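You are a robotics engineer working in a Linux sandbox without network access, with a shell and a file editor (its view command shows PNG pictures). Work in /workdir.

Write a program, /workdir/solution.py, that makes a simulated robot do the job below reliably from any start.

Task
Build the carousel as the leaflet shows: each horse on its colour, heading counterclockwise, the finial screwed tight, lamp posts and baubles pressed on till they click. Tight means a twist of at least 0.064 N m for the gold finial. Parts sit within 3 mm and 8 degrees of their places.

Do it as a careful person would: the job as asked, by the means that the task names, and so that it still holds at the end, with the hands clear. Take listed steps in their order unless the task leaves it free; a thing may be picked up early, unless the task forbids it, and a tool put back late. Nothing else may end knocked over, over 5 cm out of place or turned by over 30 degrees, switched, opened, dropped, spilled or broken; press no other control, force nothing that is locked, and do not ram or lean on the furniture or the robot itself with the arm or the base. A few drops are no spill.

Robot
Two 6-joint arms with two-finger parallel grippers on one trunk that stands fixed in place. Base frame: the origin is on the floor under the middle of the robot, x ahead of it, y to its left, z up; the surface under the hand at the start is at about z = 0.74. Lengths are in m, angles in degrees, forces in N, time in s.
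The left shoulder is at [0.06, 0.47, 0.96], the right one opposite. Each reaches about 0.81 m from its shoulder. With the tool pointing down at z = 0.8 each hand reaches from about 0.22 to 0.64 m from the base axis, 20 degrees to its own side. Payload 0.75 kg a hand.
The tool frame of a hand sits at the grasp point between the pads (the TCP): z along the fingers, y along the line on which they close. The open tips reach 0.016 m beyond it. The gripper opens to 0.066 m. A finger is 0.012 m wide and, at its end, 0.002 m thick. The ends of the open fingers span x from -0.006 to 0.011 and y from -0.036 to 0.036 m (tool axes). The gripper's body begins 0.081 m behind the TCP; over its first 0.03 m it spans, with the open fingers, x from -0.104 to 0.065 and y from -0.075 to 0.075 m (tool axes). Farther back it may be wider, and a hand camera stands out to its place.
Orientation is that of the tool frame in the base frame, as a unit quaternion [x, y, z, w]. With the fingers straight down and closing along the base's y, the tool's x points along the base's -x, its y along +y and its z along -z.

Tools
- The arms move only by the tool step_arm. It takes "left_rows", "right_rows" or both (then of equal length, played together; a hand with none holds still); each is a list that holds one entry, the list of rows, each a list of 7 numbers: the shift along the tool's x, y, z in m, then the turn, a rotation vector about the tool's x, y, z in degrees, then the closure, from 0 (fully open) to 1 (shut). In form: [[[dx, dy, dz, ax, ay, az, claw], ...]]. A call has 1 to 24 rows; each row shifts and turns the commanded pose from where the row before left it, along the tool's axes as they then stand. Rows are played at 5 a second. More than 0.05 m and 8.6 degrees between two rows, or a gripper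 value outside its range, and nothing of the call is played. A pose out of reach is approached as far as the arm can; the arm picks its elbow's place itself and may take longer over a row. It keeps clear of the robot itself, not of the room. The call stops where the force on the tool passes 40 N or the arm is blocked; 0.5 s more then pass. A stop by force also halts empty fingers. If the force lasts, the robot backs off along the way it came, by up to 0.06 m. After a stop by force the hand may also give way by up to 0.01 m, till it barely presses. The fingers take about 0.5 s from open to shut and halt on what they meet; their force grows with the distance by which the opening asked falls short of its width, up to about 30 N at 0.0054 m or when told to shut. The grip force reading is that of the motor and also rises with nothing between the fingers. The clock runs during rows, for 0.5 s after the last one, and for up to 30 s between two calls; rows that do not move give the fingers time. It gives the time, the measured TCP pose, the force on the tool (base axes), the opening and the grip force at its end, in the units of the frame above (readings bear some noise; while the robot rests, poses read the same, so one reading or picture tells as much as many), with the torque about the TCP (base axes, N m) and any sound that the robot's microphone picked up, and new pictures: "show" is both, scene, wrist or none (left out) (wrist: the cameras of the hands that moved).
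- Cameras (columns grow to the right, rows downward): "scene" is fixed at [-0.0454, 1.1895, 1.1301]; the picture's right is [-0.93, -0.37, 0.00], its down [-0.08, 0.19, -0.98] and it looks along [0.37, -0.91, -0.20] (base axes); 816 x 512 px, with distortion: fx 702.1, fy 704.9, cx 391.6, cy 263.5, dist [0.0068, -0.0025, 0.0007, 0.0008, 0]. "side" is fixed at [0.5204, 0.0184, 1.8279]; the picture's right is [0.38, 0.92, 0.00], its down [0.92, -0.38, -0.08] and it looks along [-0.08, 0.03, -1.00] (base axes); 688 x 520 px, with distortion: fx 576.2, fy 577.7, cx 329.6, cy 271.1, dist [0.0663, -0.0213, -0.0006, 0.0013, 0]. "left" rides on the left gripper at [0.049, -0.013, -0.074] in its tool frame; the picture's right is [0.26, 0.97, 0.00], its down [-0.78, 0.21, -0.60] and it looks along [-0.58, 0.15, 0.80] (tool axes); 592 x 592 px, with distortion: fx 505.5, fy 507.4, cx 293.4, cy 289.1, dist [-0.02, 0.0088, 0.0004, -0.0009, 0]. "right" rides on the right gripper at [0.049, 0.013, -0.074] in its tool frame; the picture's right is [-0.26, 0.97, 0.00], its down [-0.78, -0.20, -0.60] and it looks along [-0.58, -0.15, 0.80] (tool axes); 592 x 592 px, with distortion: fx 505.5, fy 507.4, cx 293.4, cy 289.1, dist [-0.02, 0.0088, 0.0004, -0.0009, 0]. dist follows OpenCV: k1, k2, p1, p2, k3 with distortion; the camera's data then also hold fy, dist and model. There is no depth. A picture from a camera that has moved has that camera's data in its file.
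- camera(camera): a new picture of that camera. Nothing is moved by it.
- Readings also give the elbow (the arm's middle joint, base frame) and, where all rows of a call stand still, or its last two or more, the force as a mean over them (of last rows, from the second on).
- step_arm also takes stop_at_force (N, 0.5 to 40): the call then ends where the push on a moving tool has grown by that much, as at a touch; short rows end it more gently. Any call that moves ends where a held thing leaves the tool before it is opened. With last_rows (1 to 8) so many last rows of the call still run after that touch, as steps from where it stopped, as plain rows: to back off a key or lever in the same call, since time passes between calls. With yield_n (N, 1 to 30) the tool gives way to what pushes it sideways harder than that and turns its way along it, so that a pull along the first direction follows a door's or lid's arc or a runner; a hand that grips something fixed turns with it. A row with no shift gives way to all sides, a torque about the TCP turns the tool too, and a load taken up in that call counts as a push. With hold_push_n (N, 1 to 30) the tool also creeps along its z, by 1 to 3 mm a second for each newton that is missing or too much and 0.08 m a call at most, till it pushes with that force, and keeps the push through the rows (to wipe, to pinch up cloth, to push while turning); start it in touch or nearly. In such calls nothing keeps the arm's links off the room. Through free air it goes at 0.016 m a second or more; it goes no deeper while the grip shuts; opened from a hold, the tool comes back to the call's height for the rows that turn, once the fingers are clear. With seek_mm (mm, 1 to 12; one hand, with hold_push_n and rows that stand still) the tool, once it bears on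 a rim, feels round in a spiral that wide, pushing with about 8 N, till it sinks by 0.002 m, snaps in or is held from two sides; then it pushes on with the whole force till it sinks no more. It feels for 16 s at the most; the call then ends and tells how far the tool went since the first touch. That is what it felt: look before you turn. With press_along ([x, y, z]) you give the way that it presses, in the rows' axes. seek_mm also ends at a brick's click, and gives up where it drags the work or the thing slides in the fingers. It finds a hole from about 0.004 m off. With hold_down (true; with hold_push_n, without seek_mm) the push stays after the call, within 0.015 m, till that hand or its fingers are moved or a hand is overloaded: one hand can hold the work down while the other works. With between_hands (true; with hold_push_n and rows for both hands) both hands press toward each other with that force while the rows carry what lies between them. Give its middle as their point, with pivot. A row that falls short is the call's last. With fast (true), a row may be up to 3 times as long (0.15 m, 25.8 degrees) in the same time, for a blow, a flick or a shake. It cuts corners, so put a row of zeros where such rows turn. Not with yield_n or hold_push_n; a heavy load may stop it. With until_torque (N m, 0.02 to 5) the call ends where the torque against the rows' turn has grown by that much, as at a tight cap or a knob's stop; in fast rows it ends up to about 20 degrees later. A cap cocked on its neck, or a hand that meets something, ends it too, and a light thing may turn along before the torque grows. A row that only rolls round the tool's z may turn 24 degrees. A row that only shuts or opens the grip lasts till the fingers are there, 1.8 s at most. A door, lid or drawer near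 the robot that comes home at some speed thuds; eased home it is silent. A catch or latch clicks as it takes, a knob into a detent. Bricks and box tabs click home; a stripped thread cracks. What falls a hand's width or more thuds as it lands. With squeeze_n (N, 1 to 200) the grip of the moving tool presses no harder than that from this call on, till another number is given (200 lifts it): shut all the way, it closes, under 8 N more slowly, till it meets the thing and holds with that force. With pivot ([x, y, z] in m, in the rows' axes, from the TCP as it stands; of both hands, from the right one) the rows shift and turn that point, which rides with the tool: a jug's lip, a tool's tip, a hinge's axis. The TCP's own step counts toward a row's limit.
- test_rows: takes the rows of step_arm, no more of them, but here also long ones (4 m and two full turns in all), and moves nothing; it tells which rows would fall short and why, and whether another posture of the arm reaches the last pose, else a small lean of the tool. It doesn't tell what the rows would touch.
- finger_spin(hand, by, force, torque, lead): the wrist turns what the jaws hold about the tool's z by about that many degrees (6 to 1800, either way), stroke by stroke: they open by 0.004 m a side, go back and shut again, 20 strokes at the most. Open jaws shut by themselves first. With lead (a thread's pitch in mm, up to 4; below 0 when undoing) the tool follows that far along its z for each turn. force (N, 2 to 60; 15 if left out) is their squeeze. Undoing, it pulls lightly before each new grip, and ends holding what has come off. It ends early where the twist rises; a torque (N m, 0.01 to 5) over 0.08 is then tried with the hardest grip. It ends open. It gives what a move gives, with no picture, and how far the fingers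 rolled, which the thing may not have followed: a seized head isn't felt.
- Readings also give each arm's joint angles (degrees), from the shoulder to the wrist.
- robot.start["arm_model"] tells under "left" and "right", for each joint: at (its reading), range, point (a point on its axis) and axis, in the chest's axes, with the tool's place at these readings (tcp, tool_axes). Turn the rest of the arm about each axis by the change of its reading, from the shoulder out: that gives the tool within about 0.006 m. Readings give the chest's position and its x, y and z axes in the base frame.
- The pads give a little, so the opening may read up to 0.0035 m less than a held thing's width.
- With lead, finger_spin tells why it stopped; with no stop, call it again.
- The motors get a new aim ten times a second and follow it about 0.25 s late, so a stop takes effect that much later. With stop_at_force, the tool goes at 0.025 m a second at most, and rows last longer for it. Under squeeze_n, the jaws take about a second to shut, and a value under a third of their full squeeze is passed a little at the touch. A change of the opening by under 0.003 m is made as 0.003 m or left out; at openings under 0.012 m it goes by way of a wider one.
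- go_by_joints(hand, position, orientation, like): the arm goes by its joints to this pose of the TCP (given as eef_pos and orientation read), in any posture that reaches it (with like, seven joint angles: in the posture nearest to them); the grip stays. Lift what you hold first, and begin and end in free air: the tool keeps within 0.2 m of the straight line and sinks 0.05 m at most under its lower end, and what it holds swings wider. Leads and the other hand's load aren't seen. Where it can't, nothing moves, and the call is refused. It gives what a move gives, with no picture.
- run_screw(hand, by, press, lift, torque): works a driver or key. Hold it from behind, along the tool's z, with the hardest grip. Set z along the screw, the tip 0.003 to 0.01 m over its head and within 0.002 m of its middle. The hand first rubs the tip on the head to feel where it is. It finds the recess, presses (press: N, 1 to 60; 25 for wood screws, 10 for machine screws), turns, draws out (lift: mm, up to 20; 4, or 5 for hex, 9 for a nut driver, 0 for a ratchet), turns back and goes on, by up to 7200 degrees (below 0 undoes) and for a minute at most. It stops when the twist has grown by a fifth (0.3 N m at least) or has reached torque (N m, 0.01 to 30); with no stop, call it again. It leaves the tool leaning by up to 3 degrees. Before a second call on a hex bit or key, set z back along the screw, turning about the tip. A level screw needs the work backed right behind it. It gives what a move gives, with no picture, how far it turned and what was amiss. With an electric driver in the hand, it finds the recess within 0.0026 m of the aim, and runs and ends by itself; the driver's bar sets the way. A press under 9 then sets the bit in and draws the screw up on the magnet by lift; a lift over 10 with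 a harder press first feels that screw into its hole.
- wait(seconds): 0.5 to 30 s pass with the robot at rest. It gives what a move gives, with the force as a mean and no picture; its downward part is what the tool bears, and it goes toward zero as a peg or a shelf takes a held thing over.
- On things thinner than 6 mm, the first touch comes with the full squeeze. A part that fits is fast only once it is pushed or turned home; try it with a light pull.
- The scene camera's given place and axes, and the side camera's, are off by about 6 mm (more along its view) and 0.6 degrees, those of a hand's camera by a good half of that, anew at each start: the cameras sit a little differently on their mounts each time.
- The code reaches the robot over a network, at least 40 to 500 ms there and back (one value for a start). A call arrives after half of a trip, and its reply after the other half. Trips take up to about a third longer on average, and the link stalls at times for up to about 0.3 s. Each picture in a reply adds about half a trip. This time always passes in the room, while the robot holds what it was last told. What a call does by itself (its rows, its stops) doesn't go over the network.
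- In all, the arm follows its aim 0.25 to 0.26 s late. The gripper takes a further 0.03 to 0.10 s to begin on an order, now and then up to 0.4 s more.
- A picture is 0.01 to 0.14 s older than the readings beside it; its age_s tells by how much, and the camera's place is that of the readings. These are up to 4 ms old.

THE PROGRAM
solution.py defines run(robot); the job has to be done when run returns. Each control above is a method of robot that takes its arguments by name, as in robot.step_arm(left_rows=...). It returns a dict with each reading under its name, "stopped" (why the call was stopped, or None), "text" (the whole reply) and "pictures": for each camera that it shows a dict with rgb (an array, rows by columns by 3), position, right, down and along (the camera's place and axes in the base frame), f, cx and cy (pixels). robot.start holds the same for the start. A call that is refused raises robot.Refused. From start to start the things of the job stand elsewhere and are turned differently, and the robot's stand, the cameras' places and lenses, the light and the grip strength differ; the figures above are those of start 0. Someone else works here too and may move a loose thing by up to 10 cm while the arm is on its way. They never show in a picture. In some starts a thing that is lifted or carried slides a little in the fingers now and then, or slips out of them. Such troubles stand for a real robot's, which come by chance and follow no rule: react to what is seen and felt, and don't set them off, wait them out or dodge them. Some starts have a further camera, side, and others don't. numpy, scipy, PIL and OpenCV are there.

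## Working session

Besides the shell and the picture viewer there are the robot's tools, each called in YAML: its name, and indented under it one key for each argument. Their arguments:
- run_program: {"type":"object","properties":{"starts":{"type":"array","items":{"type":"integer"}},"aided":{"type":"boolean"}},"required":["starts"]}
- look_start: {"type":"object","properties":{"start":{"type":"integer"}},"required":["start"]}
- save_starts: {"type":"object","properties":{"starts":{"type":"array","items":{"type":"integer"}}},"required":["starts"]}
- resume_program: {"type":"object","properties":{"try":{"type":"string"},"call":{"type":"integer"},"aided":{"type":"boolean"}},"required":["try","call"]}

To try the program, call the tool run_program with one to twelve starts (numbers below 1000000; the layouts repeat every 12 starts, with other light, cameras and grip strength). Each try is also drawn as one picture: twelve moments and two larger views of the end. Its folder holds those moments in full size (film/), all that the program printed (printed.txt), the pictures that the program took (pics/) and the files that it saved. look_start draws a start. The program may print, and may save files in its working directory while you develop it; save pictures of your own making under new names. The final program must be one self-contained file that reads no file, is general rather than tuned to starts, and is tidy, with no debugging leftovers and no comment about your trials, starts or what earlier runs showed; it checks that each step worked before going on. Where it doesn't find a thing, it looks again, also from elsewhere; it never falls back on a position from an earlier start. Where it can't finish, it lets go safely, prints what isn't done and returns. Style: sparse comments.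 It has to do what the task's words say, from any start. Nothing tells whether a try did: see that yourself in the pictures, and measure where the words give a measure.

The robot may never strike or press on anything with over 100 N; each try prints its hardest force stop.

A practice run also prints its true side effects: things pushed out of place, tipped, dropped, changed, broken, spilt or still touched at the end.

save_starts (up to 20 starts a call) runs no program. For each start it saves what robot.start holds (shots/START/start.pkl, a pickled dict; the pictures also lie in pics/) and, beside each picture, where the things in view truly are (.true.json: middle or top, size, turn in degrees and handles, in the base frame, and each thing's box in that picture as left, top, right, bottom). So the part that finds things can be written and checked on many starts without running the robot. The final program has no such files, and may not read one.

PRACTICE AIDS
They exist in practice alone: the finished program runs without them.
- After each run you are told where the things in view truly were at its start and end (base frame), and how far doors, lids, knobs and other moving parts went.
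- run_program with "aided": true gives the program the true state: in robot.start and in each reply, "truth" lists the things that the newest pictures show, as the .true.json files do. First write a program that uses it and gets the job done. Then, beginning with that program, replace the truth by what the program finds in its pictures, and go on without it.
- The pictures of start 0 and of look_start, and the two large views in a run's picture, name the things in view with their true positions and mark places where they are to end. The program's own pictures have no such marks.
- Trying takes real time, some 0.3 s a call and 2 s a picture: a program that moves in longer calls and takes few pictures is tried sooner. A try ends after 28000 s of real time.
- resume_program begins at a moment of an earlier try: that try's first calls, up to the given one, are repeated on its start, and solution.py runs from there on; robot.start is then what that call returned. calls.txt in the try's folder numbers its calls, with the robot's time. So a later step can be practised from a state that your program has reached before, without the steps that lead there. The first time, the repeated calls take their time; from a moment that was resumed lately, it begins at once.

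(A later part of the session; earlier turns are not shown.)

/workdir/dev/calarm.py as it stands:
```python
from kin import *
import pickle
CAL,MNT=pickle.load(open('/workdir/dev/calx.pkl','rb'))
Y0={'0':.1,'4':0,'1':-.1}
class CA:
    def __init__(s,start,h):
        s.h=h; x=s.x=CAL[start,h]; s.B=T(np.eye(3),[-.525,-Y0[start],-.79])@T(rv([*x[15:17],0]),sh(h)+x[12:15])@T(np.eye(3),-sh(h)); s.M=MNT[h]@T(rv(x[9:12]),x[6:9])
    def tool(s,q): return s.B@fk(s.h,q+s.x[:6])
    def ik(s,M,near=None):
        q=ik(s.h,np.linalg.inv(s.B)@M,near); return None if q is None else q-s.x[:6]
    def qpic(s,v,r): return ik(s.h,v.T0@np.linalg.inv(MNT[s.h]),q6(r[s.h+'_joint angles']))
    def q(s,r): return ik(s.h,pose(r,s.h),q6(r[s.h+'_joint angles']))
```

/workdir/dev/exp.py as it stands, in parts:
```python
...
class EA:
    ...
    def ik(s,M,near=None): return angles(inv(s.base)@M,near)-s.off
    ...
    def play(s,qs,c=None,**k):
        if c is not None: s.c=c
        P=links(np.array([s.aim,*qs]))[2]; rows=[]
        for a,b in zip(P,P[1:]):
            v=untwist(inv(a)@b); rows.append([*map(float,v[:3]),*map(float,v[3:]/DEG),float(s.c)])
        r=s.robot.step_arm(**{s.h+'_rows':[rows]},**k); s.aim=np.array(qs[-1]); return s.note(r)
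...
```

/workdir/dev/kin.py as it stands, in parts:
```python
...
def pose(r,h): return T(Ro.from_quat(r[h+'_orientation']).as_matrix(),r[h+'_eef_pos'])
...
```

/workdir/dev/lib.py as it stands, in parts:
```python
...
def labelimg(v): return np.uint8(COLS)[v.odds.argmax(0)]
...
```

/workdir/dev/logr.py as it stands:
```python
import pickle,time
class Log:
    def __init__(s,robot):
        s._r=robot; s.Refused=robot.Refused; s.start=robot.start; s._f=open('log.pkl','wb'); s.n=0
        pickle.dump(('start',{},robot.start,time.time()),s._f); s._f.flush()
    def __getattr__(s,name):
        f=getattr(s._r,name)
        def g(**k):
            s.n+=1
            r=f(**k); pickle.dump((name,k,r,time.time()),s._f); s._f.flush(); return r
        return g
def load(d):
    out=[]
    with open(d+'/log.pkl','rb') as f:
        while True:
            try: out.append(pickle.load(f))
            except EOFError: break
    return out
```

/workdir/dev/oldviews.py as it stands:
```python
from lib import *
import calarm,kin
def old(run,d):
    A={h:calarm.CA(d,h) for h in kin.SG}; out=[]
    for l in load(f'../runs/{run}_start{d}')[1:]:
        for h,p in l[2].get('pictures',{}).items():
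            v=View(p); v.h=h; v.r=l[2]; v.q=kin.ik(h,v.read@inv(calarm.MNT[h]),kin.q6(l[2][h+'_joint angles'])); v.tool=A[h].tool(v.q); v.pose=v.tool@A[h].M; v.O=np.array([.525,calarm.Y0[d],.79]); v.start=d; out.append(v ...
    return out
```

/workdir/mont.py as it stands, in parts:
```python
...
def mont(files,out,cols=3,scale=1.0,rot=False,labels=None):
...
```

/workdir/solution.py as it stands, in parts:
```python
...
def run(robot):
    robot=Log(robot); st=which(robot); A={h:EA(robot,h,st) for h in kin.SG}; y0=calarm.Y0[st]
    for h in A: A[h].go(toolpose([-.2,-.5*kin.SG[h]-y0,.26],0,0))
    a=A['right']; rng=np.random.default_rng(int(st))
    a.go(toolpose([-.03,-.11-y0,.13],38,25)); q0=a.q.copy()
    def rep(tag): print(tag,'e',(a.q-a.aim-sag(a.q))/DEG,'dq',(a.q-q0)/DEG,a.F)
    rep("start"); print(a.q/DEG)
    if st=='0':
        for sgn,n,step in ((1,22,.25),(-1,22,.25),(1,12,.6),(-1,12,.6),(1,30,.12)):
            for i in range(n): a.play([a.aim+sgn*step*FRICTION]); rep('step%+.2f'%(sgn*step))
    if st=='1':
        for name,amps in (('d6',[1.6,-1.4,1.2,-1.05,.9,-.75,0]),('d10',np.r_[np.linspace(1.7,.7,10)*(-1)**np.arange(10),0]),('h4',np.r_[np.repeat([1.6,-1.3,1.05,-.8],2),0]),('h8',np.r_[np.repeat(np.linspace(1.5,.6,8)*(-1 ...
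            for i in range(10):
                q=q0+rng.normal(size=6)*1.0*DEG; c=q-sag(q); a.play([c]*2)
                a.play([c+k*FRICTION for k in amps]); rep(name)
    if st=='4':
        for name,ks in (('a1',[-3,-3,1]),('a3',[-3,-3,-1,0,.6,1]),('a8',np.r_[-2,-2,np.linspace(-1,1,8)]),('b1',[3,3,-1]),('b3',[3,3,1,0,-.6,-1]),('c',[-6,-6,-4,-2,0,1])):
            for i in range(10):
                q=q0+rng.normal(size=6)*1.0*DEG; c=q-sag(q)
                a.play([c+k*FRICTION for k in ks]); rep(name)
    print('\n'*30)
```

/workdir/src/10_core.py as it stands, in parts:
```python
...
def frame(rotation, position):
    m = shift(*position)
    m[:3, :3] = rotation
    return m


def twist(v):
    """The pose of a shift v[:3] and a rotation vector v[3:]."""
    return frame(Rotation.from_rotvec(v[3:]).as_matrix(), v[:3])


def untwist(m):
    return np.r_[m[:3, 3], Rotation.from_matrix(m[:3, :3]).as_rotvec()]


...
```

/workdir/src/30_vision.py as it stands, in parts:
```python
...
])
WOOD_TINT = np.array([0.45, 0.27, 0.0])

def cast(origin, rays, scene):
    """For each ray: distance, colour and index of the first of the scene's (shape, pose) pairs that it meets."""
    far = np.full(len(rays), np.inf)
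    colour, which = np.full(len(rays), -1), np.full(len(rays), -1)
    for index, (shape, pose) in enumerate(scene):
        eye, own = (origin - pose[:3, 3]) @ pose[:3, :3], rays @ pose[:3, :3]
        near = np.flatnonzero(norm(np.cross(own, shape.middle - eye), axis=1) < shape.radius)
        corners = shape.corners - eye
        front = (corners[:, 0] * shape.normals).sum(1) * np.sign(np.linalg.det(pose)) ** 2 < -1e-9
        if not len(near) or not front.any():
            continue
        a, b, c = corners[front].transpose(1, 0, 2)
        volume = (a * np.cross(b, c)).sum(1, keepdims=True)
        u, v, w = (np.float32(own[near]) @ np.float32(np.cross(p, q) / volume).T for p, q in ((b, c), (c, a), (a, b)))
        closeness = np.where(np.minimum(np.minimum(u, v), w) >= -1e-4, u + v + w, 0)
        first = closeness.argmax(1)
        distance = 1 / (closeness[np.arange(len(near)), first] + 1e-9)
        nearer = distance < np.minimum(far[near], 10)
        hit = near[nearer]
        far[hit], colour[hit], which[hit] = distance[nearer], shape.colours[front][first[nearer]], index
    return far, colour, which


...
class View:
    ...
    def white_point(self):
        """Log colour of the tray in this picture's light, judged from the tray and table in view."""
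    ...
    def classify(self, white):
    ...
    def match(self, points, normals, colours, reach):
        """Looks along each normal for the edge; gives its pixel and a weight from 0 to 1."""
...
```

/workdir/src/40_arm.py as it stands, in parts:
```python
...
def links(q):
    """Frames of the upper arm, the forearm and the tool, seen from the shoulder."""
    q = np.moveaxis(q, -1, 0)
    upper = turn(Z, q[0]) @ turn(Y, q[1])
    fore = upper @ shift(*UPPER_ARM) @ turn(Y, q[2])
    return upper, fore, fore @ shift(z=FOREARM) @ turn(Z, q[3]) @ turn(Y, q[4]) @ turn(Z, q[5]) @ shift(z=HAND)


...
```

```bash
cd /workdir; python3 - <<'EOF'
s=open('dev/exp.py').read()
s=s.replace("""        P=links(np.array([s.aim,*qs]))[2]; rows=[]
""","""        Q=[s.aim]
        for q in qs:
            v=untwist(inv(links(Q[-1])[2])@links(np.array(q))[2]); n=int(max(norm(v[:3])/.045,norm(v[3:])/(8*DEG)))+1
            Q+=list(np.linspace(Q[-1],q,n+1)[1:])
        P=links(np.array(Q))[2]; rows=[]
""")
open('dev/exp.py','w').write(s)
EOF
sed -i 's/size=6)\*1.0\*DEG/size=6)*.7*DEG/; s/^    print(.\\n.\*30)/    print(("."*100+"\\n")*22)/' solution.py
cd dev; python3 - <<'EOF'
from exp import *
L=load('../runs/008_start0')
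for l in L[3:50]:
    r=l[2]; j=kin.q6(r['right_joint angles']); q=kin.ik('right',kin.pose(r,'right'),j); print(j/DEG,(q-j)/DEG, np.array(r['right_eef_pos'])*1000, (kin.fk('right',j)[:3,3]-r['right_eef_pos'])*1000)
EOF
```

```text
[39.5 26.9 82.5  1.9 43.1  0.6] [ 0.01 -0.06  0.15  0.06 -0.06  0.08] [ 492.1 -107.6  923.4] [0.56 0.12 0.28]
[39.5 27.2 82.1  2.  42.7  0.6] [ 0.08 -0.11  0.17 -0.2  -0.13  0.2 ] [ 494.3 -105.4  924.1] [ 0.53 -0.03 -0.1 ]
[39.5 27.5 82.1  2.3 42.9  0.6] [ 0.03 -0.11  0.14 -0.07 -0.09  0.05] [ 493.4 -105.5  921. ] [ 0.34  0.12 -0.27]
[39.5 27.6 82.1  2.4 42.8  0.6] [ 0.06 -0.07  0.08 -0.19  0.05  0.23] [ 493.3 -105.3  920. ] [ 0.48  0.25 -0.09]
[39.5 27.9 82.1  2.1 43.   0.7] [ 0.01 -0.1   0.1   0.08 -0.02 -0.12] [ 493.1 -106.1  917. ] [ 0.47 -0.03 -0.4 ]
[39.5 27.9 82.4  2.4 42.9  0.7] [-0.01 -0.07  0.14  0.18 -0.14 -0.23] [ 491.9 -106.2  914.9] [ 0.33 -0.12 -0.06]
[39.5 28.  82.5  2.2 42.8  0.8] [ 0.05 -0.04  0.13 -0.11 -0.04  0.16] [ 491.8 -107.   912.9] [0.53 0.14 0.44]
[39.5 28.4 82.6  2.7 43.3  0.8] [ 0.05 -0.06  0.1  -0.05 -0.05  0.14] [ 489.2 -107.3  908.1] [ 0.5  -0.12 -0.06]
[39.6 28.6 82.6  2.3 43.6  1.2] [ 0.05 -0.11  0.29 -0.03 -0.25  0.2 ] [ 488.1 -108.2  905.2] [0.68 0.09 0.4 ]
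[39.7 28.8 82.6  2.5 43.4  1.3] [ 0.04 -0.04  0.11 -0.    0.07 -0.01] [ 487.4 -106.9  903.6] [0.79 0.17 0.35]
[39.7 29.1 82.6  2.7 43.5  1.2] [ 0.05 -0.01 -0.   -0.04  0.06  0.01] [ 487.  -106.5  900.9] [ 0.41 -0.24 -0.01]
[39.9 29.4 82.6  2.6 43.6  1.5] [ 0.02 -0.1   0.31 -0.05 -0.21  0.08] [ 485.1 -106.3  897.1] [0.7  0.46 0.7 ]
[39.9 29.5 82.9  2.8 43.4  1.4] [ 0.01 -0.06  0.05  0.03 -0.02 -0.  ] [ 484.5 -106.1  895.5] [ 0.23 -0.04 -0.26]
[39.9 29.8 82.9  2.6 43.8  1.6] [ 0.02 -0.1   0.13  0.   -0.08  0.13] [ 483.4 -107.6  892. ] [ 0.35  0.09 -0.27]
[40.  29.8 83.5  2.9 43.3  1.5] [-0.   -0.14  0.29  0.06 -0.27  0.07] [ 481.1 -107.5  888.7] [0.42 0.24 0.03]
[40.1 30.1 83.5  2.7 43.6  1.9] [-0.05 -0.03  0.14  0.09 -0.04 -0.09] [ 479.9 -108.3  884.9] [0.24 0.57 0.49]
[40.1 30.2 83.5  3.1 43.6  1.7] [-0.03 -0.16  0.29  0.05 -0.14 -0.09] [ 478.9 -107.8  884.4] [0.53 0.73 0.07]
[40.1 30.5 83.6  3.  43.6  1.7] [ 0.02 -0.15  0.1  -0.01  0.03  0.05] [ 478.4 -108.   881.7] [ 0.47  0.14 -0.75]
[40.2 30.9 83.6  2.8 44.   2. ] [ 0.05 -0.1   0.12 -0.03 -0.05  0.19] [ 476.6 -108.6  876.9] [ 0.48 -0.06 -0.35]
[40.2 31.  83.8  2.9 43.9  2. ] [-0.01 -0.16  0.16  0.13 -0.17 -0.03] [ 476.1 -109.   875.3] [ 0.15 -0.07 -0.79]
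[40.2 31.3 83.9  3.3 44.4  2. ] [-0.02 -0.1   0.13  0.05 -0.09 -0.04] [ 473.4 -110.2  870.7] [ 0.18  0.23 -0.23]
[40.2 31.3 84.3  3.3 43.7  2. ] [ 0.07 -0.07  0.06 -0.14 -0.06  0.13] [ 473.5 -109.8  869.3] [ 0.21 -0.19 -0.36]
[40.2 31.5 84.3  3.9 44.   1.7] [ 0.02 -0.09  0.22  0.06 -0.17  0.05] [ 471.2 -109.8  866.5] [0.58 0.14 0.24]
[40.2 31.5 84.3  3.7 44.3  1.7] [ 0.02 -0.09  0.17 -0.06 -0.08  0.15] [ 470.9 -111.   866.3] [0.4  0.36 0.06]
[40.2 31.5 84.3  3.5 44.3  1.8] [ 0.01 -0.08  0.13  0.01 -0.01  0.01] [ 471.1 -111.3  866.3] [0.51 0.28 0.03]
[40.2 31.5 84.3  3.4 44.2  1.9] [-0.01 -0.02  0.07  0.04 -0.02  0.04] [ 471.8 -111.2  866.2] [0.22 0.19 0.24]
[40.2 31.5 84.3  3.1 44.   1.9] [ 0.02 -0.08  0.14  0.04 -0.12  0.09] [ 472.6 -111.1  866.7] [ 0.39 -0.07 -0.06]
[40.2 31.5 84.2  3.1 44.3  1.9] [ 0.04 -0.12  0.18 -0.07 -0.17  0.19] [ 472.3 -111.4  867.2] [ 0.34 -0.02 -0.33]
[40.2 31.5 84.   3.2 44.1  1.8] [-0.01 -0.06  0.12  0.06 -0.06 -0.01] [ 473.5 -110.3  868.2] [0.35 0.19 0.11]
[40.2 31.5 83.6  3.4 44.2  1.4] [ 0.02 -0.09  0.11 -0.11 -0.09  0.12] [ 474.9 -108.7  870.9] [ 0.07  0.18 -0.3 ]
[40.2 31.5 83.6  2.8 43.8  1.5] [ 0.01 -0.11  0.12  0.04 -0.03  0.01] [ 476.5 -109.   871.4] [ 0.41  0.15 -0.38]
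[40.2 31.3 83.6  2.8 43.8  1.5] [ 0.05 -0.04  0.01 -0.11 -0.01  0.14] [ 477.  -108.5  873.2] [ 0.14 -0.15 -0.25]
[40.2 31.2 83.5  2.8 43.9  1.5] [ 0.01 -0.17  0.24  0.   -0.13  0.04] [ 476.9 -108.7  874.8] [ 0.52  0.3  -0.41]
[40.2 31.  83.3  2.8 43.8  1.5] [ 0.03 -0.14  0.19 -0.09 -0.1   0.07] [ 478.3 -107.6  878. ] [ 0.42  0.29 -0.34]
[40.2 30.7 83.3  2.8 43.6  1.5] [ 0.04 -0.09  0.07 -0.17 -0.01  0.1 ] [ 479.4 -106.8  881.3] [ 0.15  0.16 -0.48]
[40.2 30.4 83.   2.8 43.5  1.4] [-0.01 -0.01  0.08  0.03 -0.07  0.01] [ 481.2 -105.3  885.4] [0.13 0.14 0.31]
[40.2 30.2 83.   2.4 43.5  1.4] [ 0.02 -0.11  0.18 -0.03 -0.13  0.16] [ 481.7 -105.9  887.7] [ 0.43  0.17 -0.08]
[40.1 30.  83.   2.6 43.7  1.1] [-0.05 -0.11  0.08  0.11  0.04 -0.05] [ 482.  -106.8  889.8] [ 0.15  0.47 -0.49]
[40.1 29.8 82.8  2.6 43.6  1. ] [ 0.01 -0.11  0.16 -0.02 -0.11  0.04] [ 483.1 -105.5  892.9] [ 0.29  0.19 -0.26]
[40.  29.8 82.6  2.6 43.5  0.7] [-0.05 -0.17  0.14  0.04 -0.2  -0.  ] [ 485.4 -105.4  895.1] [-0.33  0.21 -1.07]
[39.9 29.5 82.5  2.6 43.2  0.6] [-0.07 -0.06 -0.02  0.01  0.07  0.08] [ 487.5 -105.3  898.7] [-0.39  0.5  -0.67]
[39.7 29.2 82.3  2.6 43.   0.3] [-0.04 -0.13  0.19  0.15 -0.11 -0.07] [ 489.6 -105.4  902.8] [ 0.3   0.34 -0.26]
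[39.7 29.  82.3  2.3 43.   0.5] [ 0.02 -0.09  0.06 -0.08 -0.07  0.1 ] [ 490.5 -105.5  905.1] [ 0.    0.01 -0.62]
[39.7 28.9 82.2  2.4 43.2  0.3] [-0.02 -0.06  0.12  0.09 -0.07  0.  ] [ 490.1 -105.5  905.8] [0.22 0.2  0.01]
[39.7 28.9 82.1  2.3 42.9  0.4] [ 0.   -0.15  0.23 -0.03 -0.15  0.01] [ 491.2 -105.   907.1] [ 0.4   0.41 -0.2 ]
[39.7 28.8 82.1  2.3 42.6  0.4] [ 0.01 -0.06  0.07 -0.07 -0.06  0.11] [ 492.4 -104.1  908.6] [ 0.01  0.14 -0.25]
[39.7 28.8 82.1  2.5 43.   0.5] [ 0.01 -0.08  0.11  0.03 -0.07  0.03] [ 490.8 -104.4  907.9] [ 0.32  0.05 -0.15]
```

run_program:
  starts: [1,4]
  aided: true

```text
start 1: the program crashed; ended at 168 s after 85 calls; force stops 0; side effects: none; picture: runs/009_start1/film.png
truly, at the start (base frame, m): pink horse middle [0.318, -0.239, 0.784], turned -108.0 degrees; teal horse middle [0.355, -0.107, 0.784], turned 8.0 degrees; purple horse middle [0.53, -0.245, 0.789], turned -90.0 degrees; white horse middle [0.325, -0.159, 0.784], turned -109.0 degrees; lower column middle [0.462, -0.452, 0.765], turned -54.0 degrees; upper column middle [0.355, -0.412, 0.757], turned -67.0 degrees; striped canopy middle [0.427, 0.092, 0.775], turned 3.0 degrees; lamp post middle [0.629, -0.318, 0.759], turned -18.0 degrees; lamp post middle [0.676, -0.306, 0.747], turned 38.0 degrees; lamp post middle [0.642, -0.192, 0.759], turned 58.0 degrees; lamp post middle [0.606, -0.402, 0.759], turned -65.0 degrees; gold finial middle [0.498, 0.212, 0.764], turned -125.0 degrees; purple bauble middle [0.565, 0.167, 0.76], turned 21.0 degrees; purple bauble middle [0.629, 0.172, 0.76], turned 72.0 degrees; purple bauble middle [0.638, -0.081, 0.76], turned -20.0 degrees; purple bauble middle [0.602, 0.09, 0.76], turned -58.0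 degrees
truly, at the end (base frame, m): pink horse middle [0.318, -0.239, 0.784], turned -108.0 degrees; teal horse middle [0.355, -0.107, 0.784], turned 8.0 degrees; purple horse middle [0.53, -0.245, 0.789], turned -90.0 degrees; white horse middle [0.325, -0.159, 0.784], turned -109.0 degrees; lower column middle [0.462, -0.452, 0.765], turned -54.0 degrees; upper column middle [0.355, -0.412, 0.757], turned -67.0 degrees; striped canopy middle [0.427, 0.092, 0.775], turned 3.0 degrees; lamp post middle [0.629, -0.318, 0.759], turned -18.0 degrees; lamp post middle [0.676, -0.306, 0.747], turned 38.0 degrees; lamp post middle [0.642, -0.192, 0.759], turned 58.0 degrees; lamp post middle [0.606, -0.402, 0.759], turned -65.0 degrees; gold finial middle [0.498, 0.212, 0.764], turned -125.0 degrees; purple bauble middle [0.565, 0.167, 0.76], turned 21.0 degrees; purple bauble middle [0.629, 0.172, 0.76], turned 72.0 degrees; purple bauble middle [0.638, -0.081, 0.76], turned -20.0 degrees; purple bauble middle [0.602, 0.09, 0.76], turned -58.0 degrees

h4 e [ 0.   -0.07  0.1   0.1   0.04 -0.39] dq [ 0.36 -0.36 -0.06  0.39  0.23 -1.2 ] [-0.1 -0.1 -1. ]
h4 e [-0.01 -0.12 -0.11  0.07 -0.16 -0.18] dq [ 0.58 -0.53 -0.84 -0.56 -0.43  0.96] [ 1.5  1.3 -0.8]
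h4 e [-0.21  0.15 -0.63  0.14  0.31 -0.39] dq [-1.03  0.27 -2.13  0.14  0.94 -0.55] [0.9 0.7 0.3]
h4 e [ 0.08 -0.52  0.74  0.13 -0.56  0.05] dq [-0.36 -0.37  1.23  0.59  0.83  0.19] [-2.4 -1.6 -1.5]
h4 e [ 0.02 -0.35  0.56 -0.31 -0.44 -0.02] dq [-0.39 -0.44  0.51 -0.24 -0.46  0.1 ] [ 0.7 -0.2 -0.3]
h4 e [ 0.16 -0.43  1.05 -0.13 -0.54 -0.05] dq [-1.01  0.14  0.64 -0.95 -0.09  0.87] [ 0.8  1.1 -1.7]
h8 e [ 0.06 -0.06  0.12 -0.2  -0.33  0.06] dq [ 0.41  0.05 -0.53  1.81  0.28 -0.74] [ 2.7  1.9 -1.2]
h8 e [-0.05  0.23  0.17 -0.03 -0.09 -0.09] dq [-0.59  0.29 -0.92  0.09 -0.41  0.77] [ 0.6  0.  -1.8]
h8 e [-0.19 -0.04 -0.5  -0.07 -0.02 -0.08] dq [ 0.48 -1.94 -0.47 -1.2   0.76  0.03] [0.2 1.3 0.3]
h8 e [-0.03 -0.13  0.26 -0.07 -0.41 -0.  ] dq [ 0.35 -0.87  1.54  1.34 -1.15  0.26] [ 2.6  2.4 -0.1]
h8 e [ 0.24  0.1  -0.03 -0.31 -0.17  0.37] dq [-0.23  0.08 -0.92  0.99 -0.84  0.16] [4.8 4.  0.4]
h8 e [ 0.16 -0.28  0.3  -0.24 -0.2   0.23] dq [ 0.51 -0.73  0.13 -0.63 -0.29 -0.59] [-0.6  0.3 -0.8]
h8 e [ 0.08 -0.37  0.13 -0.08 -0.43  0.04] dq [-0.23 -0.52 -0.1  -0.04 -0.64  0.57] [ 0.3  0.2 -0.1]
h8 e [ 0.01 -0.18  0.43 -0.29 -0.51  0.24] dq [-0.21 -0.27 -0.03 -0.66 -1.39  0.6 ] [ 2.9  2.4 -1.1]
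h8 e [ 0.04 -0.24  0.31 -0.18 -0.38  0.19] dq [-0.76 -0.77  0.56  0.11 -0.66 -1.22] [ 4.4  3.3 -1. ]
h8 e [-0.05 -0.07 -0.06 -0.16 -0.29  0.09] dq [ 0.24  0.11 -1.04  0.38 -0.78 -0.7 ] [ 3.9  2.1 -0.3]
Traceback (most recent call last):
  File "solution.py", line 17, in run
    a.play([c+k*FRICTION for k in amps]); rep(name)
    ~~~~~~^^^^^^^^^^^^^^^^^^^^^^^^^^^^^^
  File "/workdir/dev/exp.py", line 26, in play
    r=s.robot.step_arm(**{s.h+'_rows':[rows]},**k); s.aim=np.array(qs[-1]); return s.note(r)
  File "/workdir/dev/logr.py", line 10, in g
    r=f(**k); pickle.dump((name,k,r,time.time()),s._f); s._f.flush(); return r
Refused: the rows must be a list of 1 to 24 entries

start 4: the program ran to its end; ended at 126 s after 63 calls; force stops 0; side effects: none; picture: runs/009_start4/film.png
truly, at the start (base frame, m): pink horse middle [0.403, -0.268, 0.784], turned 68.0 degrees; teal horse middle [0.465, -0.145, 0.789], turned -90.0 degrees; purple horse middle [0.53, -0.145, 0.789], turned -90.0 degrees; white horse middle [0.53, -0.23, 0.789], turned -90.0 degrees; lower column middle [0.329, -0.373, 0.765], turned -146.0 degrees; upper column middle [0.341, -0.063, 0.792], turned 151.0 degrees; striped canopy middle [0.51, 0.18, 0.775], turned -90.0 degrees; lamp post middle [0.656, -0.185, 0.753], turned -60.0 degrees; lamp post middle [0.625, -0.068, 0.759], turned -22.0 degrees; lamp post middle [0.64, -0.222, 0.759], turned -74.0 degrees; lamp post middle [0.615, -0.302, 0.759], turned -3.0 degrees; gold finial middle [0.475, 0.308, 0.764], turned -32.0 degrees; purple bauble middle [0.611, 0.281, 0.76], turned 17.0 degrees; purple bauble middle [0.564, 0.297, 0.76], turned 66.0 degrees; purple bauble middle [0.682, 0.232, 0.748], turned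 82.0 degrees; purple bauble middle [0.637, 0.094, 0.76], turned -37.0 degrees
truly, at the end (base frame, m): pink horse middle [0.403, -0.268, 0.784], turned 68.0 degrees; teal horse middle [0.465, -0.145, 0.789], turned -90.0 degrees; purple horse middle [0.53, -0.145, 0.789], turned -90.0 degrees; white horse middle [0.53, -0.23, 0.789], turned -90.0 degrees; lower column middle [0.329, -0.373, 0.765], turned -146.0 degrees; upper column middle [0.341, -0.063, 0.792], turned 151.0 degrees; striped canopy middle [0.51, 0.18, 0.775], turned -90.0 degrees; lamp post middle [0.656, -0.185, 0.753], turned -60.0 degrees; lamp post middle [0.625, -0.068, 0.759], turned -22.0 degrees; lamp post middle [0.64, -0.222, 0.759], turned -74.0 degrees; lamp post middle [0.615, -0.302, 0.759], turned -3.0 degrees; gold finial middle [0.475, 0.308, 0.764], turned -32.0 degrees; purple bauble middle [0.611, 0.281, 0.76], turned 17.0 degrees; purple bauble middle [0.564, 0.297, 0.76], turned 66.0 degrees; purple bauble middle [0.682, 0.232, 0.748], turned 82.0 degrees; purple bauble middle [0.637, 0.094, 0.76], turned -37.0 degrees
-0.69 -0.12  0.11 -0.07] dq [0.32 0.58 0.99 0.37 0.65 0.25] [ 0.1 -1.3  2.3]
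c e [-0.17 -0.38 -1.01 -0.16  0.38 -0.42] dq [ 1.32  1.15 -0.95  0.48 -0.22  0.68] [ 0.7 -0.5  1.8]
c e [-0.19 -0.39 -0.75 -0.1   0.28 -0.05] dq [ 0.53  0.29 -0.46 -1.1   1.02  0.2 ] [-1.7 -2.   1.8]
....................................................................................................
....................................................................................................
....................................................................................................
....................................................................................................
....................................................................................................
....................................................................................................
....................................................................................................
....................................................................................................
....................................................................................................
....................................................................................................
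....................................................................................................
....................................................................................................
....................................................................................................
....................................................................................................
....................................................................................................
....................................................................................................
....................................................................................................
....................................................................................................
....................................................................................................
....................................................................................................
....................................................................................................
....................................................................................................
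```

```bash
cd /workdir/dev; cat > fr3.py <<'EOF'
from exp import *
import re,collections
q0=np.array([39.89,28.41,79.92,-1.1,46.69,2.47])*DEG
J=kin.fk('right',q0,True)[1]; R=kin.Rz(-q0[0])
for d in sys.argv[1:]:
    E=collections.defaultdict(list)
    for l in open(f'../runs/{d}/printed.txt'):
        m=re.match(r'(\S+) e \[(.*?)\]',l)
        if m: E[m[1]].append(np.array(m[2].split(),float))
    for k,e in E.items():
        e=np.array(e); p=(e*DEG)@J[:3].T@R.T*1000
        print(k,len(e),'mean',e.mean(0),'sd',e.std(0),' mm mean',p.mean(0),'sd',p.std(0))
EOF
python3 fr3.py 009_start1 009_start4; head -48 ../runs/008_start0/printed.txt | cut -c1-60 | tail -45 | paste - - 
```

```text
start 1 mean [ 0.05 -0.84  0.47  0.16  0.41 -0.29] sd [0. 0. 0. 0. 0. 0.]  mm mean [-2.97  0.88  4.64] sd [0. 0. 0.]
d6 10 mean [ 0.06  0.07  0.04 -0.1   0.03  0.02] sd [0.14 0.16 0.15 0.17 0.2  0.1 ]  mm mean [-0.35  0.3  -1.03] sd [0.73 1.71 1.46]
d10 10 mean [ 0.08 -0.   -0.1  -0.13 -0.01  0.11] sd [0.15 0.18 0.18 0.13 0.16 0.17]  mm mean [0.53 0.43 0.7 ] sd [0.62 1.49 1.49]
h4 10 mean [ 0.03 -0.18  0.24 -0.09 -0.21 -0.05] sd [0.12 0.2  0.45 0.2  0.26 0.25]  mm mean [-0.33  0.05  0.62] sd [1.39 0.96 1.27]
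h8 10 mean [ 0.03 -0.1   0.11 -0.16 -0.28  0.11] sd [0.11 0.17 0.25 0.09 0.15 0.14]  mm mean [ 0.43 -0.13  0.72] sd [0.93 0.98 1.88]
start 1 mean [ 0.15 -0.65  0.14 -0.16  0.57  0.05] sd [0. 0. 0. 0. 0. 0.]  mm mean [-2.01  1.05  4.67] sd [0. 0. 0.]
a1 10 mean [-0.18 -0.79 -0.43 -0.16 -0.19 -0.26] sd [0.06 0.09 0.21 0.18 0.19 0.18]  mm mean [ 3.21 -2.2  10.8 ] sd [0.46 0.58 0.54]
a3 10 mean [-0.26 -0.75 -0.38 -0.09 -0.07 -0.3 ] sd [0.06 0.08 0.12 0.08 0.13 0.21]  mm mean [ 2.55 -2.73  9.89] sd [0.49 0.38 0.6 ]
a8 10 mean [-0.24 -0.6  -0.47 -0.05 -0.06 -0.19] sd [0.05 0.11 0.15 0.15 0.19 0.19]  mm mean [ 2.85 -2.45  8.98] sd [0.45 0.41 0.86]
b1 10 mean [0.29 1.08 0.24 0.13 0.18 0.31] sd [0.07 0.08 0.18 0.22 0.16 0.31]  mm mean [ -2.46   3.18 -12.45] sd [0.38 0.37 0.56]
b3 10 mean [0.36 1.07 0.17 0.11 0.21 0.32] sd [0.06 0.11 0.24 0.17 0.19 0.24]  mm mean [ -2.2    3.78 -11.93] sd [0.63 0.39 0.75]
c 10 mean [-0.13 -0.51 -0.61 -0.22  0.   -0.14] sd [0.06 0.09 0.22 0.15 0.22 0.15]  mm mean [ 3.27 -1.88  8.99] sd [0.48 0.59 0.43]
step+0.25 e [ 0.   -0.68  0.03  0.05 -0.27  0.01] dq [ 0.02 	step+0.25 e [-0.03 -0.75 -0.17 -0.03 -0.27  0.11] dq [ 0.04 
step+0.25 e [-0.14 -0.68 -0.28 -0.12 -0.2  -0.22] dq [-0.   	step+0.25 e [-0.22 -0.84 -0.09  0.22 -0.46 -0.42] dq [-0.02 
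step+0.25 e [-0.22 -0.9  -0.13 -0.34 -0.52 -0.01] dq [ 0.04 	step+0.25 e [-0.27 -0.73 -0.2   0.16 -0.07 -0.11] dq [0.04 1
step+0.25 e [-0.24 -0.77 -0.15 -0.29 -0.02  0.27] dq [0.14 1	step+0.25 e [-0.21 -0.7  -0.47 -0.12  0.05  0.07] dq [0.23 1
step+0.25 e [-0.25 -0.56 -0.72 -0.02  0.09 -0.09] dq [ 0.24 	step+0.25 e [-0.14 -0.55 -0.55 -0.19 -0.12  0.19] dq [0.41 2
step+0.25 e [-0.22 -0.61 -0.64  0.03 -0.18 -0.07] dq [0.4  2	step+0.25 e [-0.27 -0.55 -0.7  -0.26  0.11  0.17] dq [0.4  2
step+0.25 e [-0.25 -0.78 -0.08  0.03 -0.63 -0.06] dq [ 0.49 	step+0.25 e [-0.26 -0.57 -0.37 -0.21 -0.15  0.09] dq [0.54 3
step+0.25 e [-0.3  -0.79 -0.36  0.09 -0.3  -0.19] dq [0.56 3	step+0.25 e [-0.31 -0.68 -0.58 -0.13 -0.18 -0.13] dq [0.61 3
step+0.25 e [-0.24 -0.44 -0.7  -0.41  0.09  0.22] dq [0.73 3	step+0.25 e [-0.36 -0.58 -0.6  -0.22 -0.18 -0.08] dq [0.67 4
step+0.25 e [-0.43 -0.42 -0.66  0.05  0.36 -0.17] dq [0.67 4	step+0.25 e [-0.4  -0.59 -0.47 -0.21 -0.37 -0.08] dq [0.75 4
step+0.25 e [-0.51 -0.61 -0.45  0.53 -0.22 -0.55] dq [0.7  4	step-0.25 e [-0.45 -0.41 -0.36  0.27  0.22 -0.37] dq [0.7  4
step-0.25 e [-0.4  -0.2  -0.26  0.21  0.34 -0.32] dq [0.7  4	step-0.25 e [-0.36  0.05 -0.18  0.2   0.28 -0.11] dq [0.68 4
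step-0.25 e [-0.26  0.19  0.03 -0.04  0.03  0.03] dq [0.71 4	step-0.25 e [-0.18  0.34  0.11 -0.09  0.33  0.21] dq [0.73 4
step-0.25 e [-0.17  0.6  -0.01  0.21  0.29 -0.01] dq [0.68 4	step-0.25 e [-0.09  0.76 -0.29  0.3   0.41 -0.2 ] dq [0.71 4
step-0.25 e [-0.04  0.93 -0.13 -0.09  0.12 -0.13] dq [0.69 4	step-0.25 e [ 0.06  1.   -0.1  -0.18  0.19  0.09] dq [0.74 4
step-0.25 e [ 0.08  0.96  0.16 -0.    0.21  0.07] dq [0.7  4	step-0.25 e [ 0.16  0.99  0.05 -0.03  0.19  0.19] dq [0.72 4
step-0.25 e [ 0.23  0.94  0.07 -0.05  0.13  0.3 ] dq [0.73 3	step-0.25 e [ 0.24  0.92 -0.09  0.21  0.02  0.18] dq [0.68 3
step-0.25 e [ 0.34  0.82  0.16 -0.19  0.01  0.42] dq [0.71 3	step-0.25 e [ 0.22  0.81  0.19  0.22  0.42 -0.01] dq [0.53 3
step-0.25 e [0.34 0.8  0.21 0.15 0.22 0.06] dq [0.6  2.85 0.	step-0.25 e [ 0.25  0.94  0.13  0.28  0.08 -0.19] dq [0.44 2
step-0.25 e [ 0.18  0.95  0.    0.31  0.1  -0.13] dq [ 0.32 	step-0.25 e [ 0.07  0.78  0.15  0.51 -0.23 -0.49] dq [ 0.15 
step-0.25 e [ 0.19  0.81  0.16  0.05 -0.14 -0.04] dq [ 0.21 	step-0.25 e [ 0.21  0.94  0.26  0.37  0.1  -0.26] dq [ 0.17 
step-0.25 e [ 0.3   1.05  0.41  0.21 -0.22 -0.07] dq [ 0.19 	step+0.60 e [ 0.16  0.57 -0.09  0.02 -0.55 -0.17] dq [ 0.19 
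step+0.60 e [ 0.01  0.08 -0.38  0.18 -0.28 -0.34] dq [ 0.2  	
```

```bash
cd /workdir/dev; cat > fr4.py <<'EOF'
from exp import *
for d in sys.argv[1:]:
    L=load('../runs/'+d); h='right'; rows=[]
    for name,k,r,t in L[1:]:
        if name=='go_by_joints' and k['hand']==h: aim=frame(Rotation.from_quat(k['orientation']).as_matrix(),k['position'])
        if name=='step_arm':
            for row in k[h+'_rows'][0]: aim=aim@twist(np.r_[row[:3],np.array(row[3:6])*DEG])
            q=kin.q6(r[h+'_joint angles'])+np.array([0,-.08,.13,0,-.06,.07])*DEG; qa=kin.ik(h,aim,q); J=kin.fk(h,q,True)[1]
            rows.append([(q-qa)/DEG,J.T@np.r_[r[h+'_contact_force'],r[h+'_moment']],sag(q)/DEG])
    E,Tq,S=np.array(rows).transpose(1,0,2)
    print(d)
    for j in range(6):
        b,a=np.polyfit(Tq[:,j],E[:,j],1); print('  ',j,'deg/Nm %.2f zero %.2f sag %.2f corr %.2f tau range %.2f %.2f res %.2f'%(b,a,S[:,j].mean(),np.corrcoef(Tq[:,j],E[:,j])[0,1],*np.percentile(Tq[:,j],[10,90]),(E[:,j]-a-b*Tq[:,j]).std()))
EOF
python3 fr4.py 008_start0 009_start1 009_start4
```

```text
008_start0
   0 deg/Nm 0.36 zero -0.05 sag 0.00 corr 0.55 tau range -0.60 0.48 res 0.22
   1 deg/Nm 0.40 zero 1.05 sag 1.21 corr 0.92 tau range -1.58 2.40 res 0.26
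   2 deg/Nm 0.18 zero 0.51 sag 0.63 corr 0.60 tau range -1.42 1.84 res 0.28
   3 deg/Nm 0.35 zero 0.05 sag -0.01 corr 0.26 tau range -0.20 0.17 res 0.18
   4 deg/Nm 0.24 zero 0.11 sag 0.17 corr 0.56 tau range -0.47 0.63 res 0.17
   5 deg/Nm 1.98 zero -0.08 sag 0.01 corr 0.53 tau range -0.09 0.10 res 0.24
009_start1
   0 deg/Nm 0.34 zero 0.04 sag 0.00 corr 0.50 tau range -0.33 0.43 res 0.18
   1 deg/Nm 0.17 zero 1.10 sag 1.22 corr 0.39 tau range -0.47 1.93 res 0.38
   2 deg/Nm 0.15 zero 0.69 sag 0.65 corr 0.62 tau range -2.15 2.42 res 0.31
   3 deg/Nm 0.45 zero -0.09 sag 0.00 corr 0.29 tau range -0.14 0.13 res 0.16
   4 deg/Nm 0.07 zero 0.11 sag 0.17 corr 0.25 tau range -1.30 1.22 res 0.28
   5 deg/Nm 2.02 zero 0.05 sag 0.00 corr 0.49 tau range -0.08 0.09 res 0.22
009_start4
   0 deg/Nm 0.44 zero 0.02 sag 0.00 corr 0.51 tau range -0.50 0.29 res 0.23
   1 deg/Nm 0.46 zero 1.18 sag 1.19 corr 0.97 tau range -1.71 2.44 res 0.20
   2 deg/Nm 0.27 zero 0.46 sag 0.65 corr 0.80 tau range -1.37 1.40 res 0.22
   3 deg/Nm 0.56 zero 0.01 sag 0.01 corr 0.50 tau range -0.25 0.19 res 0.16
   4 deg/Nm 0.30 zero 0.22 sag 0.18 corr 0.43 tau range -0.48 0.30 res 0.20
   5 deg/Nm 2.49 zero 0.06 sag 0.01 corr 0.81 tau range -0.14 0.14 res 0.20
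```

```bash
cd /workdir; sed -i 's/WOOD_TINT = np.array(\[0.45, 0.27, 0.0\])/WOOD_TINT = np.array([0.41, 0.24, -0.05])/; s/ \* np.sign(np.linalg.det(pose)) \*\* 2 < -1e-9/ < -1e-9/' src/30_vision.py
cd dev; cat > t1.py <<'EOF'
from oldviews import *
V=old('005','0')+old('005','1'); print(len(V)); ims=[]
for v in V[::4][:8]:
    t=time.time(); w=v.white_point(); print(v.start,v.h,w,end=' ')
    v.classify(w if w is not None else [4.9,4.85,4.8]); print(time.time()-t)
    ims+=[v.rgb[...,::-1],labelimg(v)[...,::-1]]
mont(ims,'../v/m.png',4,.7,True)
EOF
python3 t1.py
```

```text
25
0 right [4.8  4.76 4.69] 0.19914722442626953
0 left [4.96 4.88 4.81] 0.1534733772277832
0 left [4.82 4.75 4.69] 0.15305590629577637
1 right [4.97 4.95 4.89] 0.15174627304077148
1 right [4.93 4.9  4.85] 0.15395236015319824
1 right [5.02 5.   4.96] 0.15340638160705566
1 left [4.93 4.9  4.84] 0.1488182544708252
```

View /workdir/v/m.png

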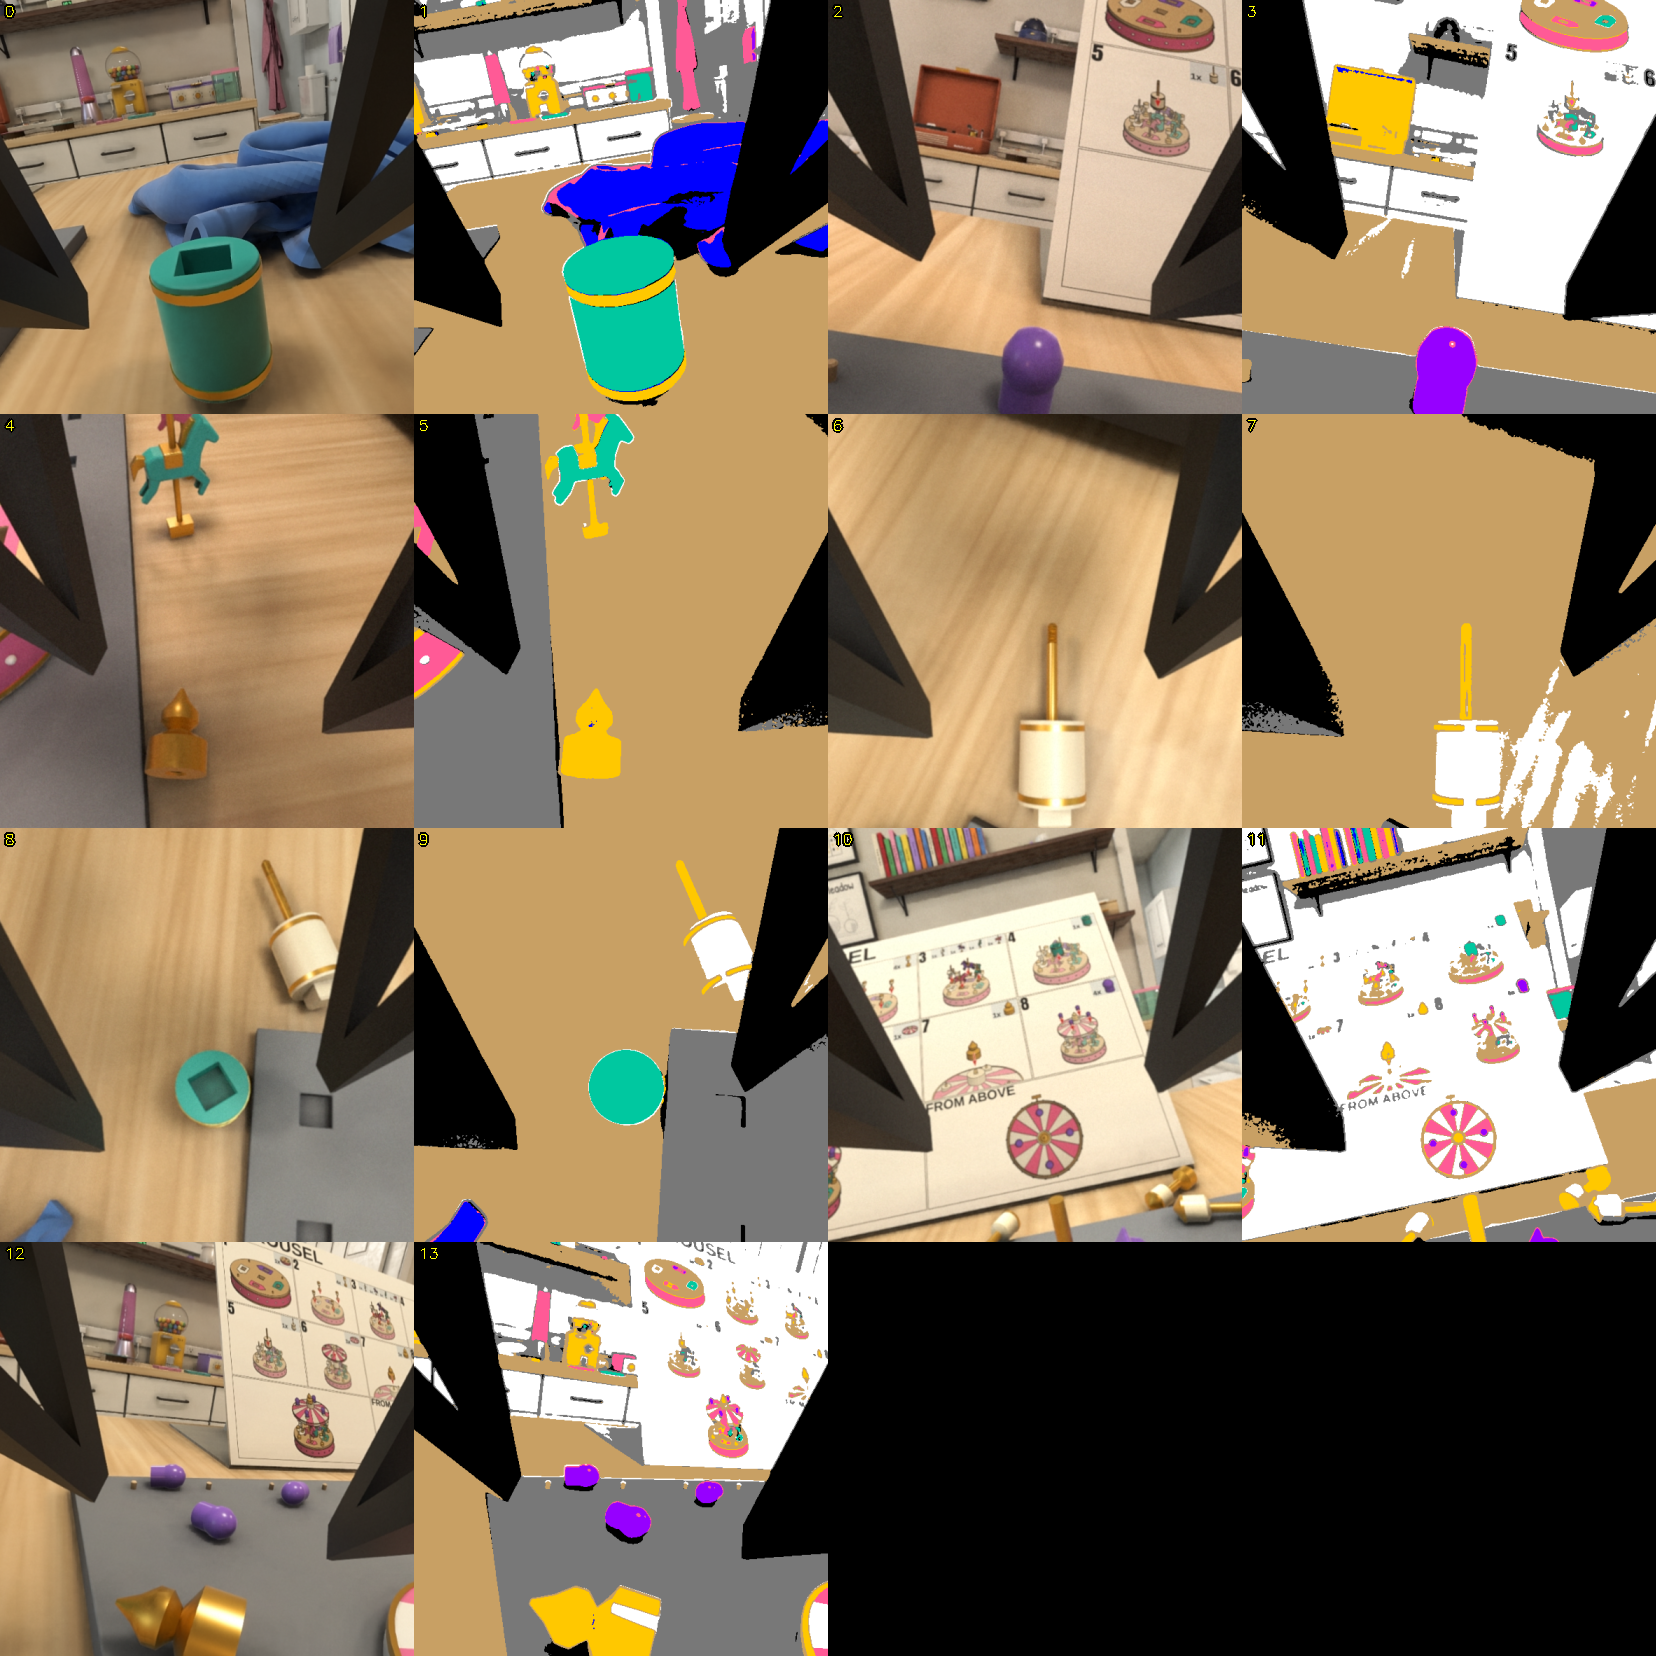

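```bash
cd /workdir/dev; cat > t2.py <<'EOF'
from exp import *
for d in ('004_start0','004_start1'):
  L=load('../runs/'+d)
  for h in kin.SG:
    A=[];B=[];C=[]
    for l in L[1:]:
        if h in l[2].get('pictures',{}):
            p=l[2]['pictures'][h]; u,_,vt=np.linalg.svd(np.c_[p["right"], p["down"], p["along"]]); rd=frame(u@vt,p['position']); e=kin.pose(l[2],h); j=kin.fk(h,kin.q6(l[2][h+'_joint angles'])); t=rd@inv(calarm.MNT[h])
            A.append(gap(e,t));B.append(gap(j,t));C.append(gap(j,e))
    s=np.r_[[1000]*3,[1/DEG]*3]
    print(d,h,len(A),'eef-pic',np.std(A,0)*s,'jnt-pic',np.std(B,0)*s,'jnt-eef',np.std(C,0)*s)
print({k:v for k,v in p.items() if k!='rgb'})
# repeated readings at rest
L=load('../runs/005_start4')
for l in L[3:9]: print(l[0],l[2].get('right_eef_pos'),l[2].get('right_orientation'),[p['position'] for p in l[2]['pictures'].values()])
print(L[5][2]['text'])
EOF
python3 t2.py
```

```text
004_start0 left 22 eef-pic [0.17 0.17 0.15 0.05 0.05 0.05] jnt-pic [0.24 0.24 0.35 0.06 0.06 0.05] jnt-eef [0.23 0.23 0.37 0.06 0.07 0.07]
004_start0 right 22 eef-pic [0.15 0.12 0.19 0.04 0.05 0.04] jnt-pic [0.27 0.23 0.28 0.05 0.03 0.05] jnt-eef [0.32 0.24 0.28 0.07 0.06 0.06]
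004_start1 left 22 eef-pic [0.14 0.17 0.17 0.04 0.05 0.06] jnt-pic [0.27 0.27 0.32 0.06 0.04 0.05] jnt-eef [0.27 0.27 0.32 0.08 0.06 0.06]
004_start1 right 22 eef-pic [0.19 0.12 0.13 0.04 0.04 0.04] jnt-pic [0.22 0.24 0.3  0.06 0.05 0.04] jnt-eef [0.21 0.2  0.31 0.07 0.05 0.06]
{'position': array([ 0.49, -0.28,  0.98]), 'right': array([-1.  ,  0.03, -0.08]), 'down': array([-0.03,  0.75,  0.66]), 'along': array([ 0.08,  0.66, -0.75]), 'f': 505.5, 'cx': 293.4, 'cy': 289.1, 'fy': 507.4, 'dist': array([-0.02,  0.01,  0.  , -0.  ,  0.  ]), 'model': 'radial', 'age_s': 0.027}
go_by_joints [0.3331, -0.4988, 1.0502] [0.033, 0.999, 0.018, 0.022] []
step_arm [0.3331, -0.4988, 1.0502] [0.033, 0.999, 0.018, 0.022] [array([0.28, 0.5 , 0.94])]
step_arm [0.3331, -0.4988, 1.0502] [0.033, 0.999, 0.018, 0.022] [array([0.28, 0.51, 0.94])]
step_arm [0.3331, -0.4988, 1.0502] [0.033, 0.999, 0.018, 0.022] [array([0.28, 0.51, 0.94])]
step_arm [0.3331, -0.4988, 1.0502] [0.033, 0.999, 0.018, 0.022] [array([0.28, 0.51, 0.94])]
step_arm [0.3331, -0.4988, 1.0501] [0.033, 0.999, 0.018, 0.022] [array([0.28, 0.51, 0.94])]
time_s: 7.9
left_eef_pos: [0.3356, 0.5203, 0.8667]
left_orientation: [0.026, 0.999, 0.027, 0.014]
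left_contact_force: [2.4, -1.0, 2.0]
left_mean force: [2.05, -0.85, 2.85]
left_moment: [0.02, 0.06, 0.08]
left_opening: 0.0528
left_grip_force: 0.1
left_joint angles: [-8.4, -2.6, 0.0, 133.5, -3.8, 47.1, -8.8]
left_elbow: [0.1051, 0.477, 1.262]
right_eef_pos: [0.3331, -0.4988, 1.0502]
right_orientation: [0.033, 0.999, 0.018, 0.022]
right_contact_force: [5.3, 0.6, 2.2]
right_mean force: [5.96, 0.14, 2.63]
right_moment: [-0.06, 0.11, -0.07]
right_opening: 0.0661
right_grip_force: 0.0
right_joint angles: [-7.6, -17.4, 0.0, 110.2, 2.2, 85.0, -4.1]
right_elbow: [0.027, -0.466, 1.2639]
left joints allow a turn about the tool's z of: [160.0, -180.0]
chest position: [-0.0, 0.0, 0.9601]
chest axes: [[1.0, 0.0, 0.0], [0.0, 1.0, 0.0], [0.0, 0.0, 1.0]]
```

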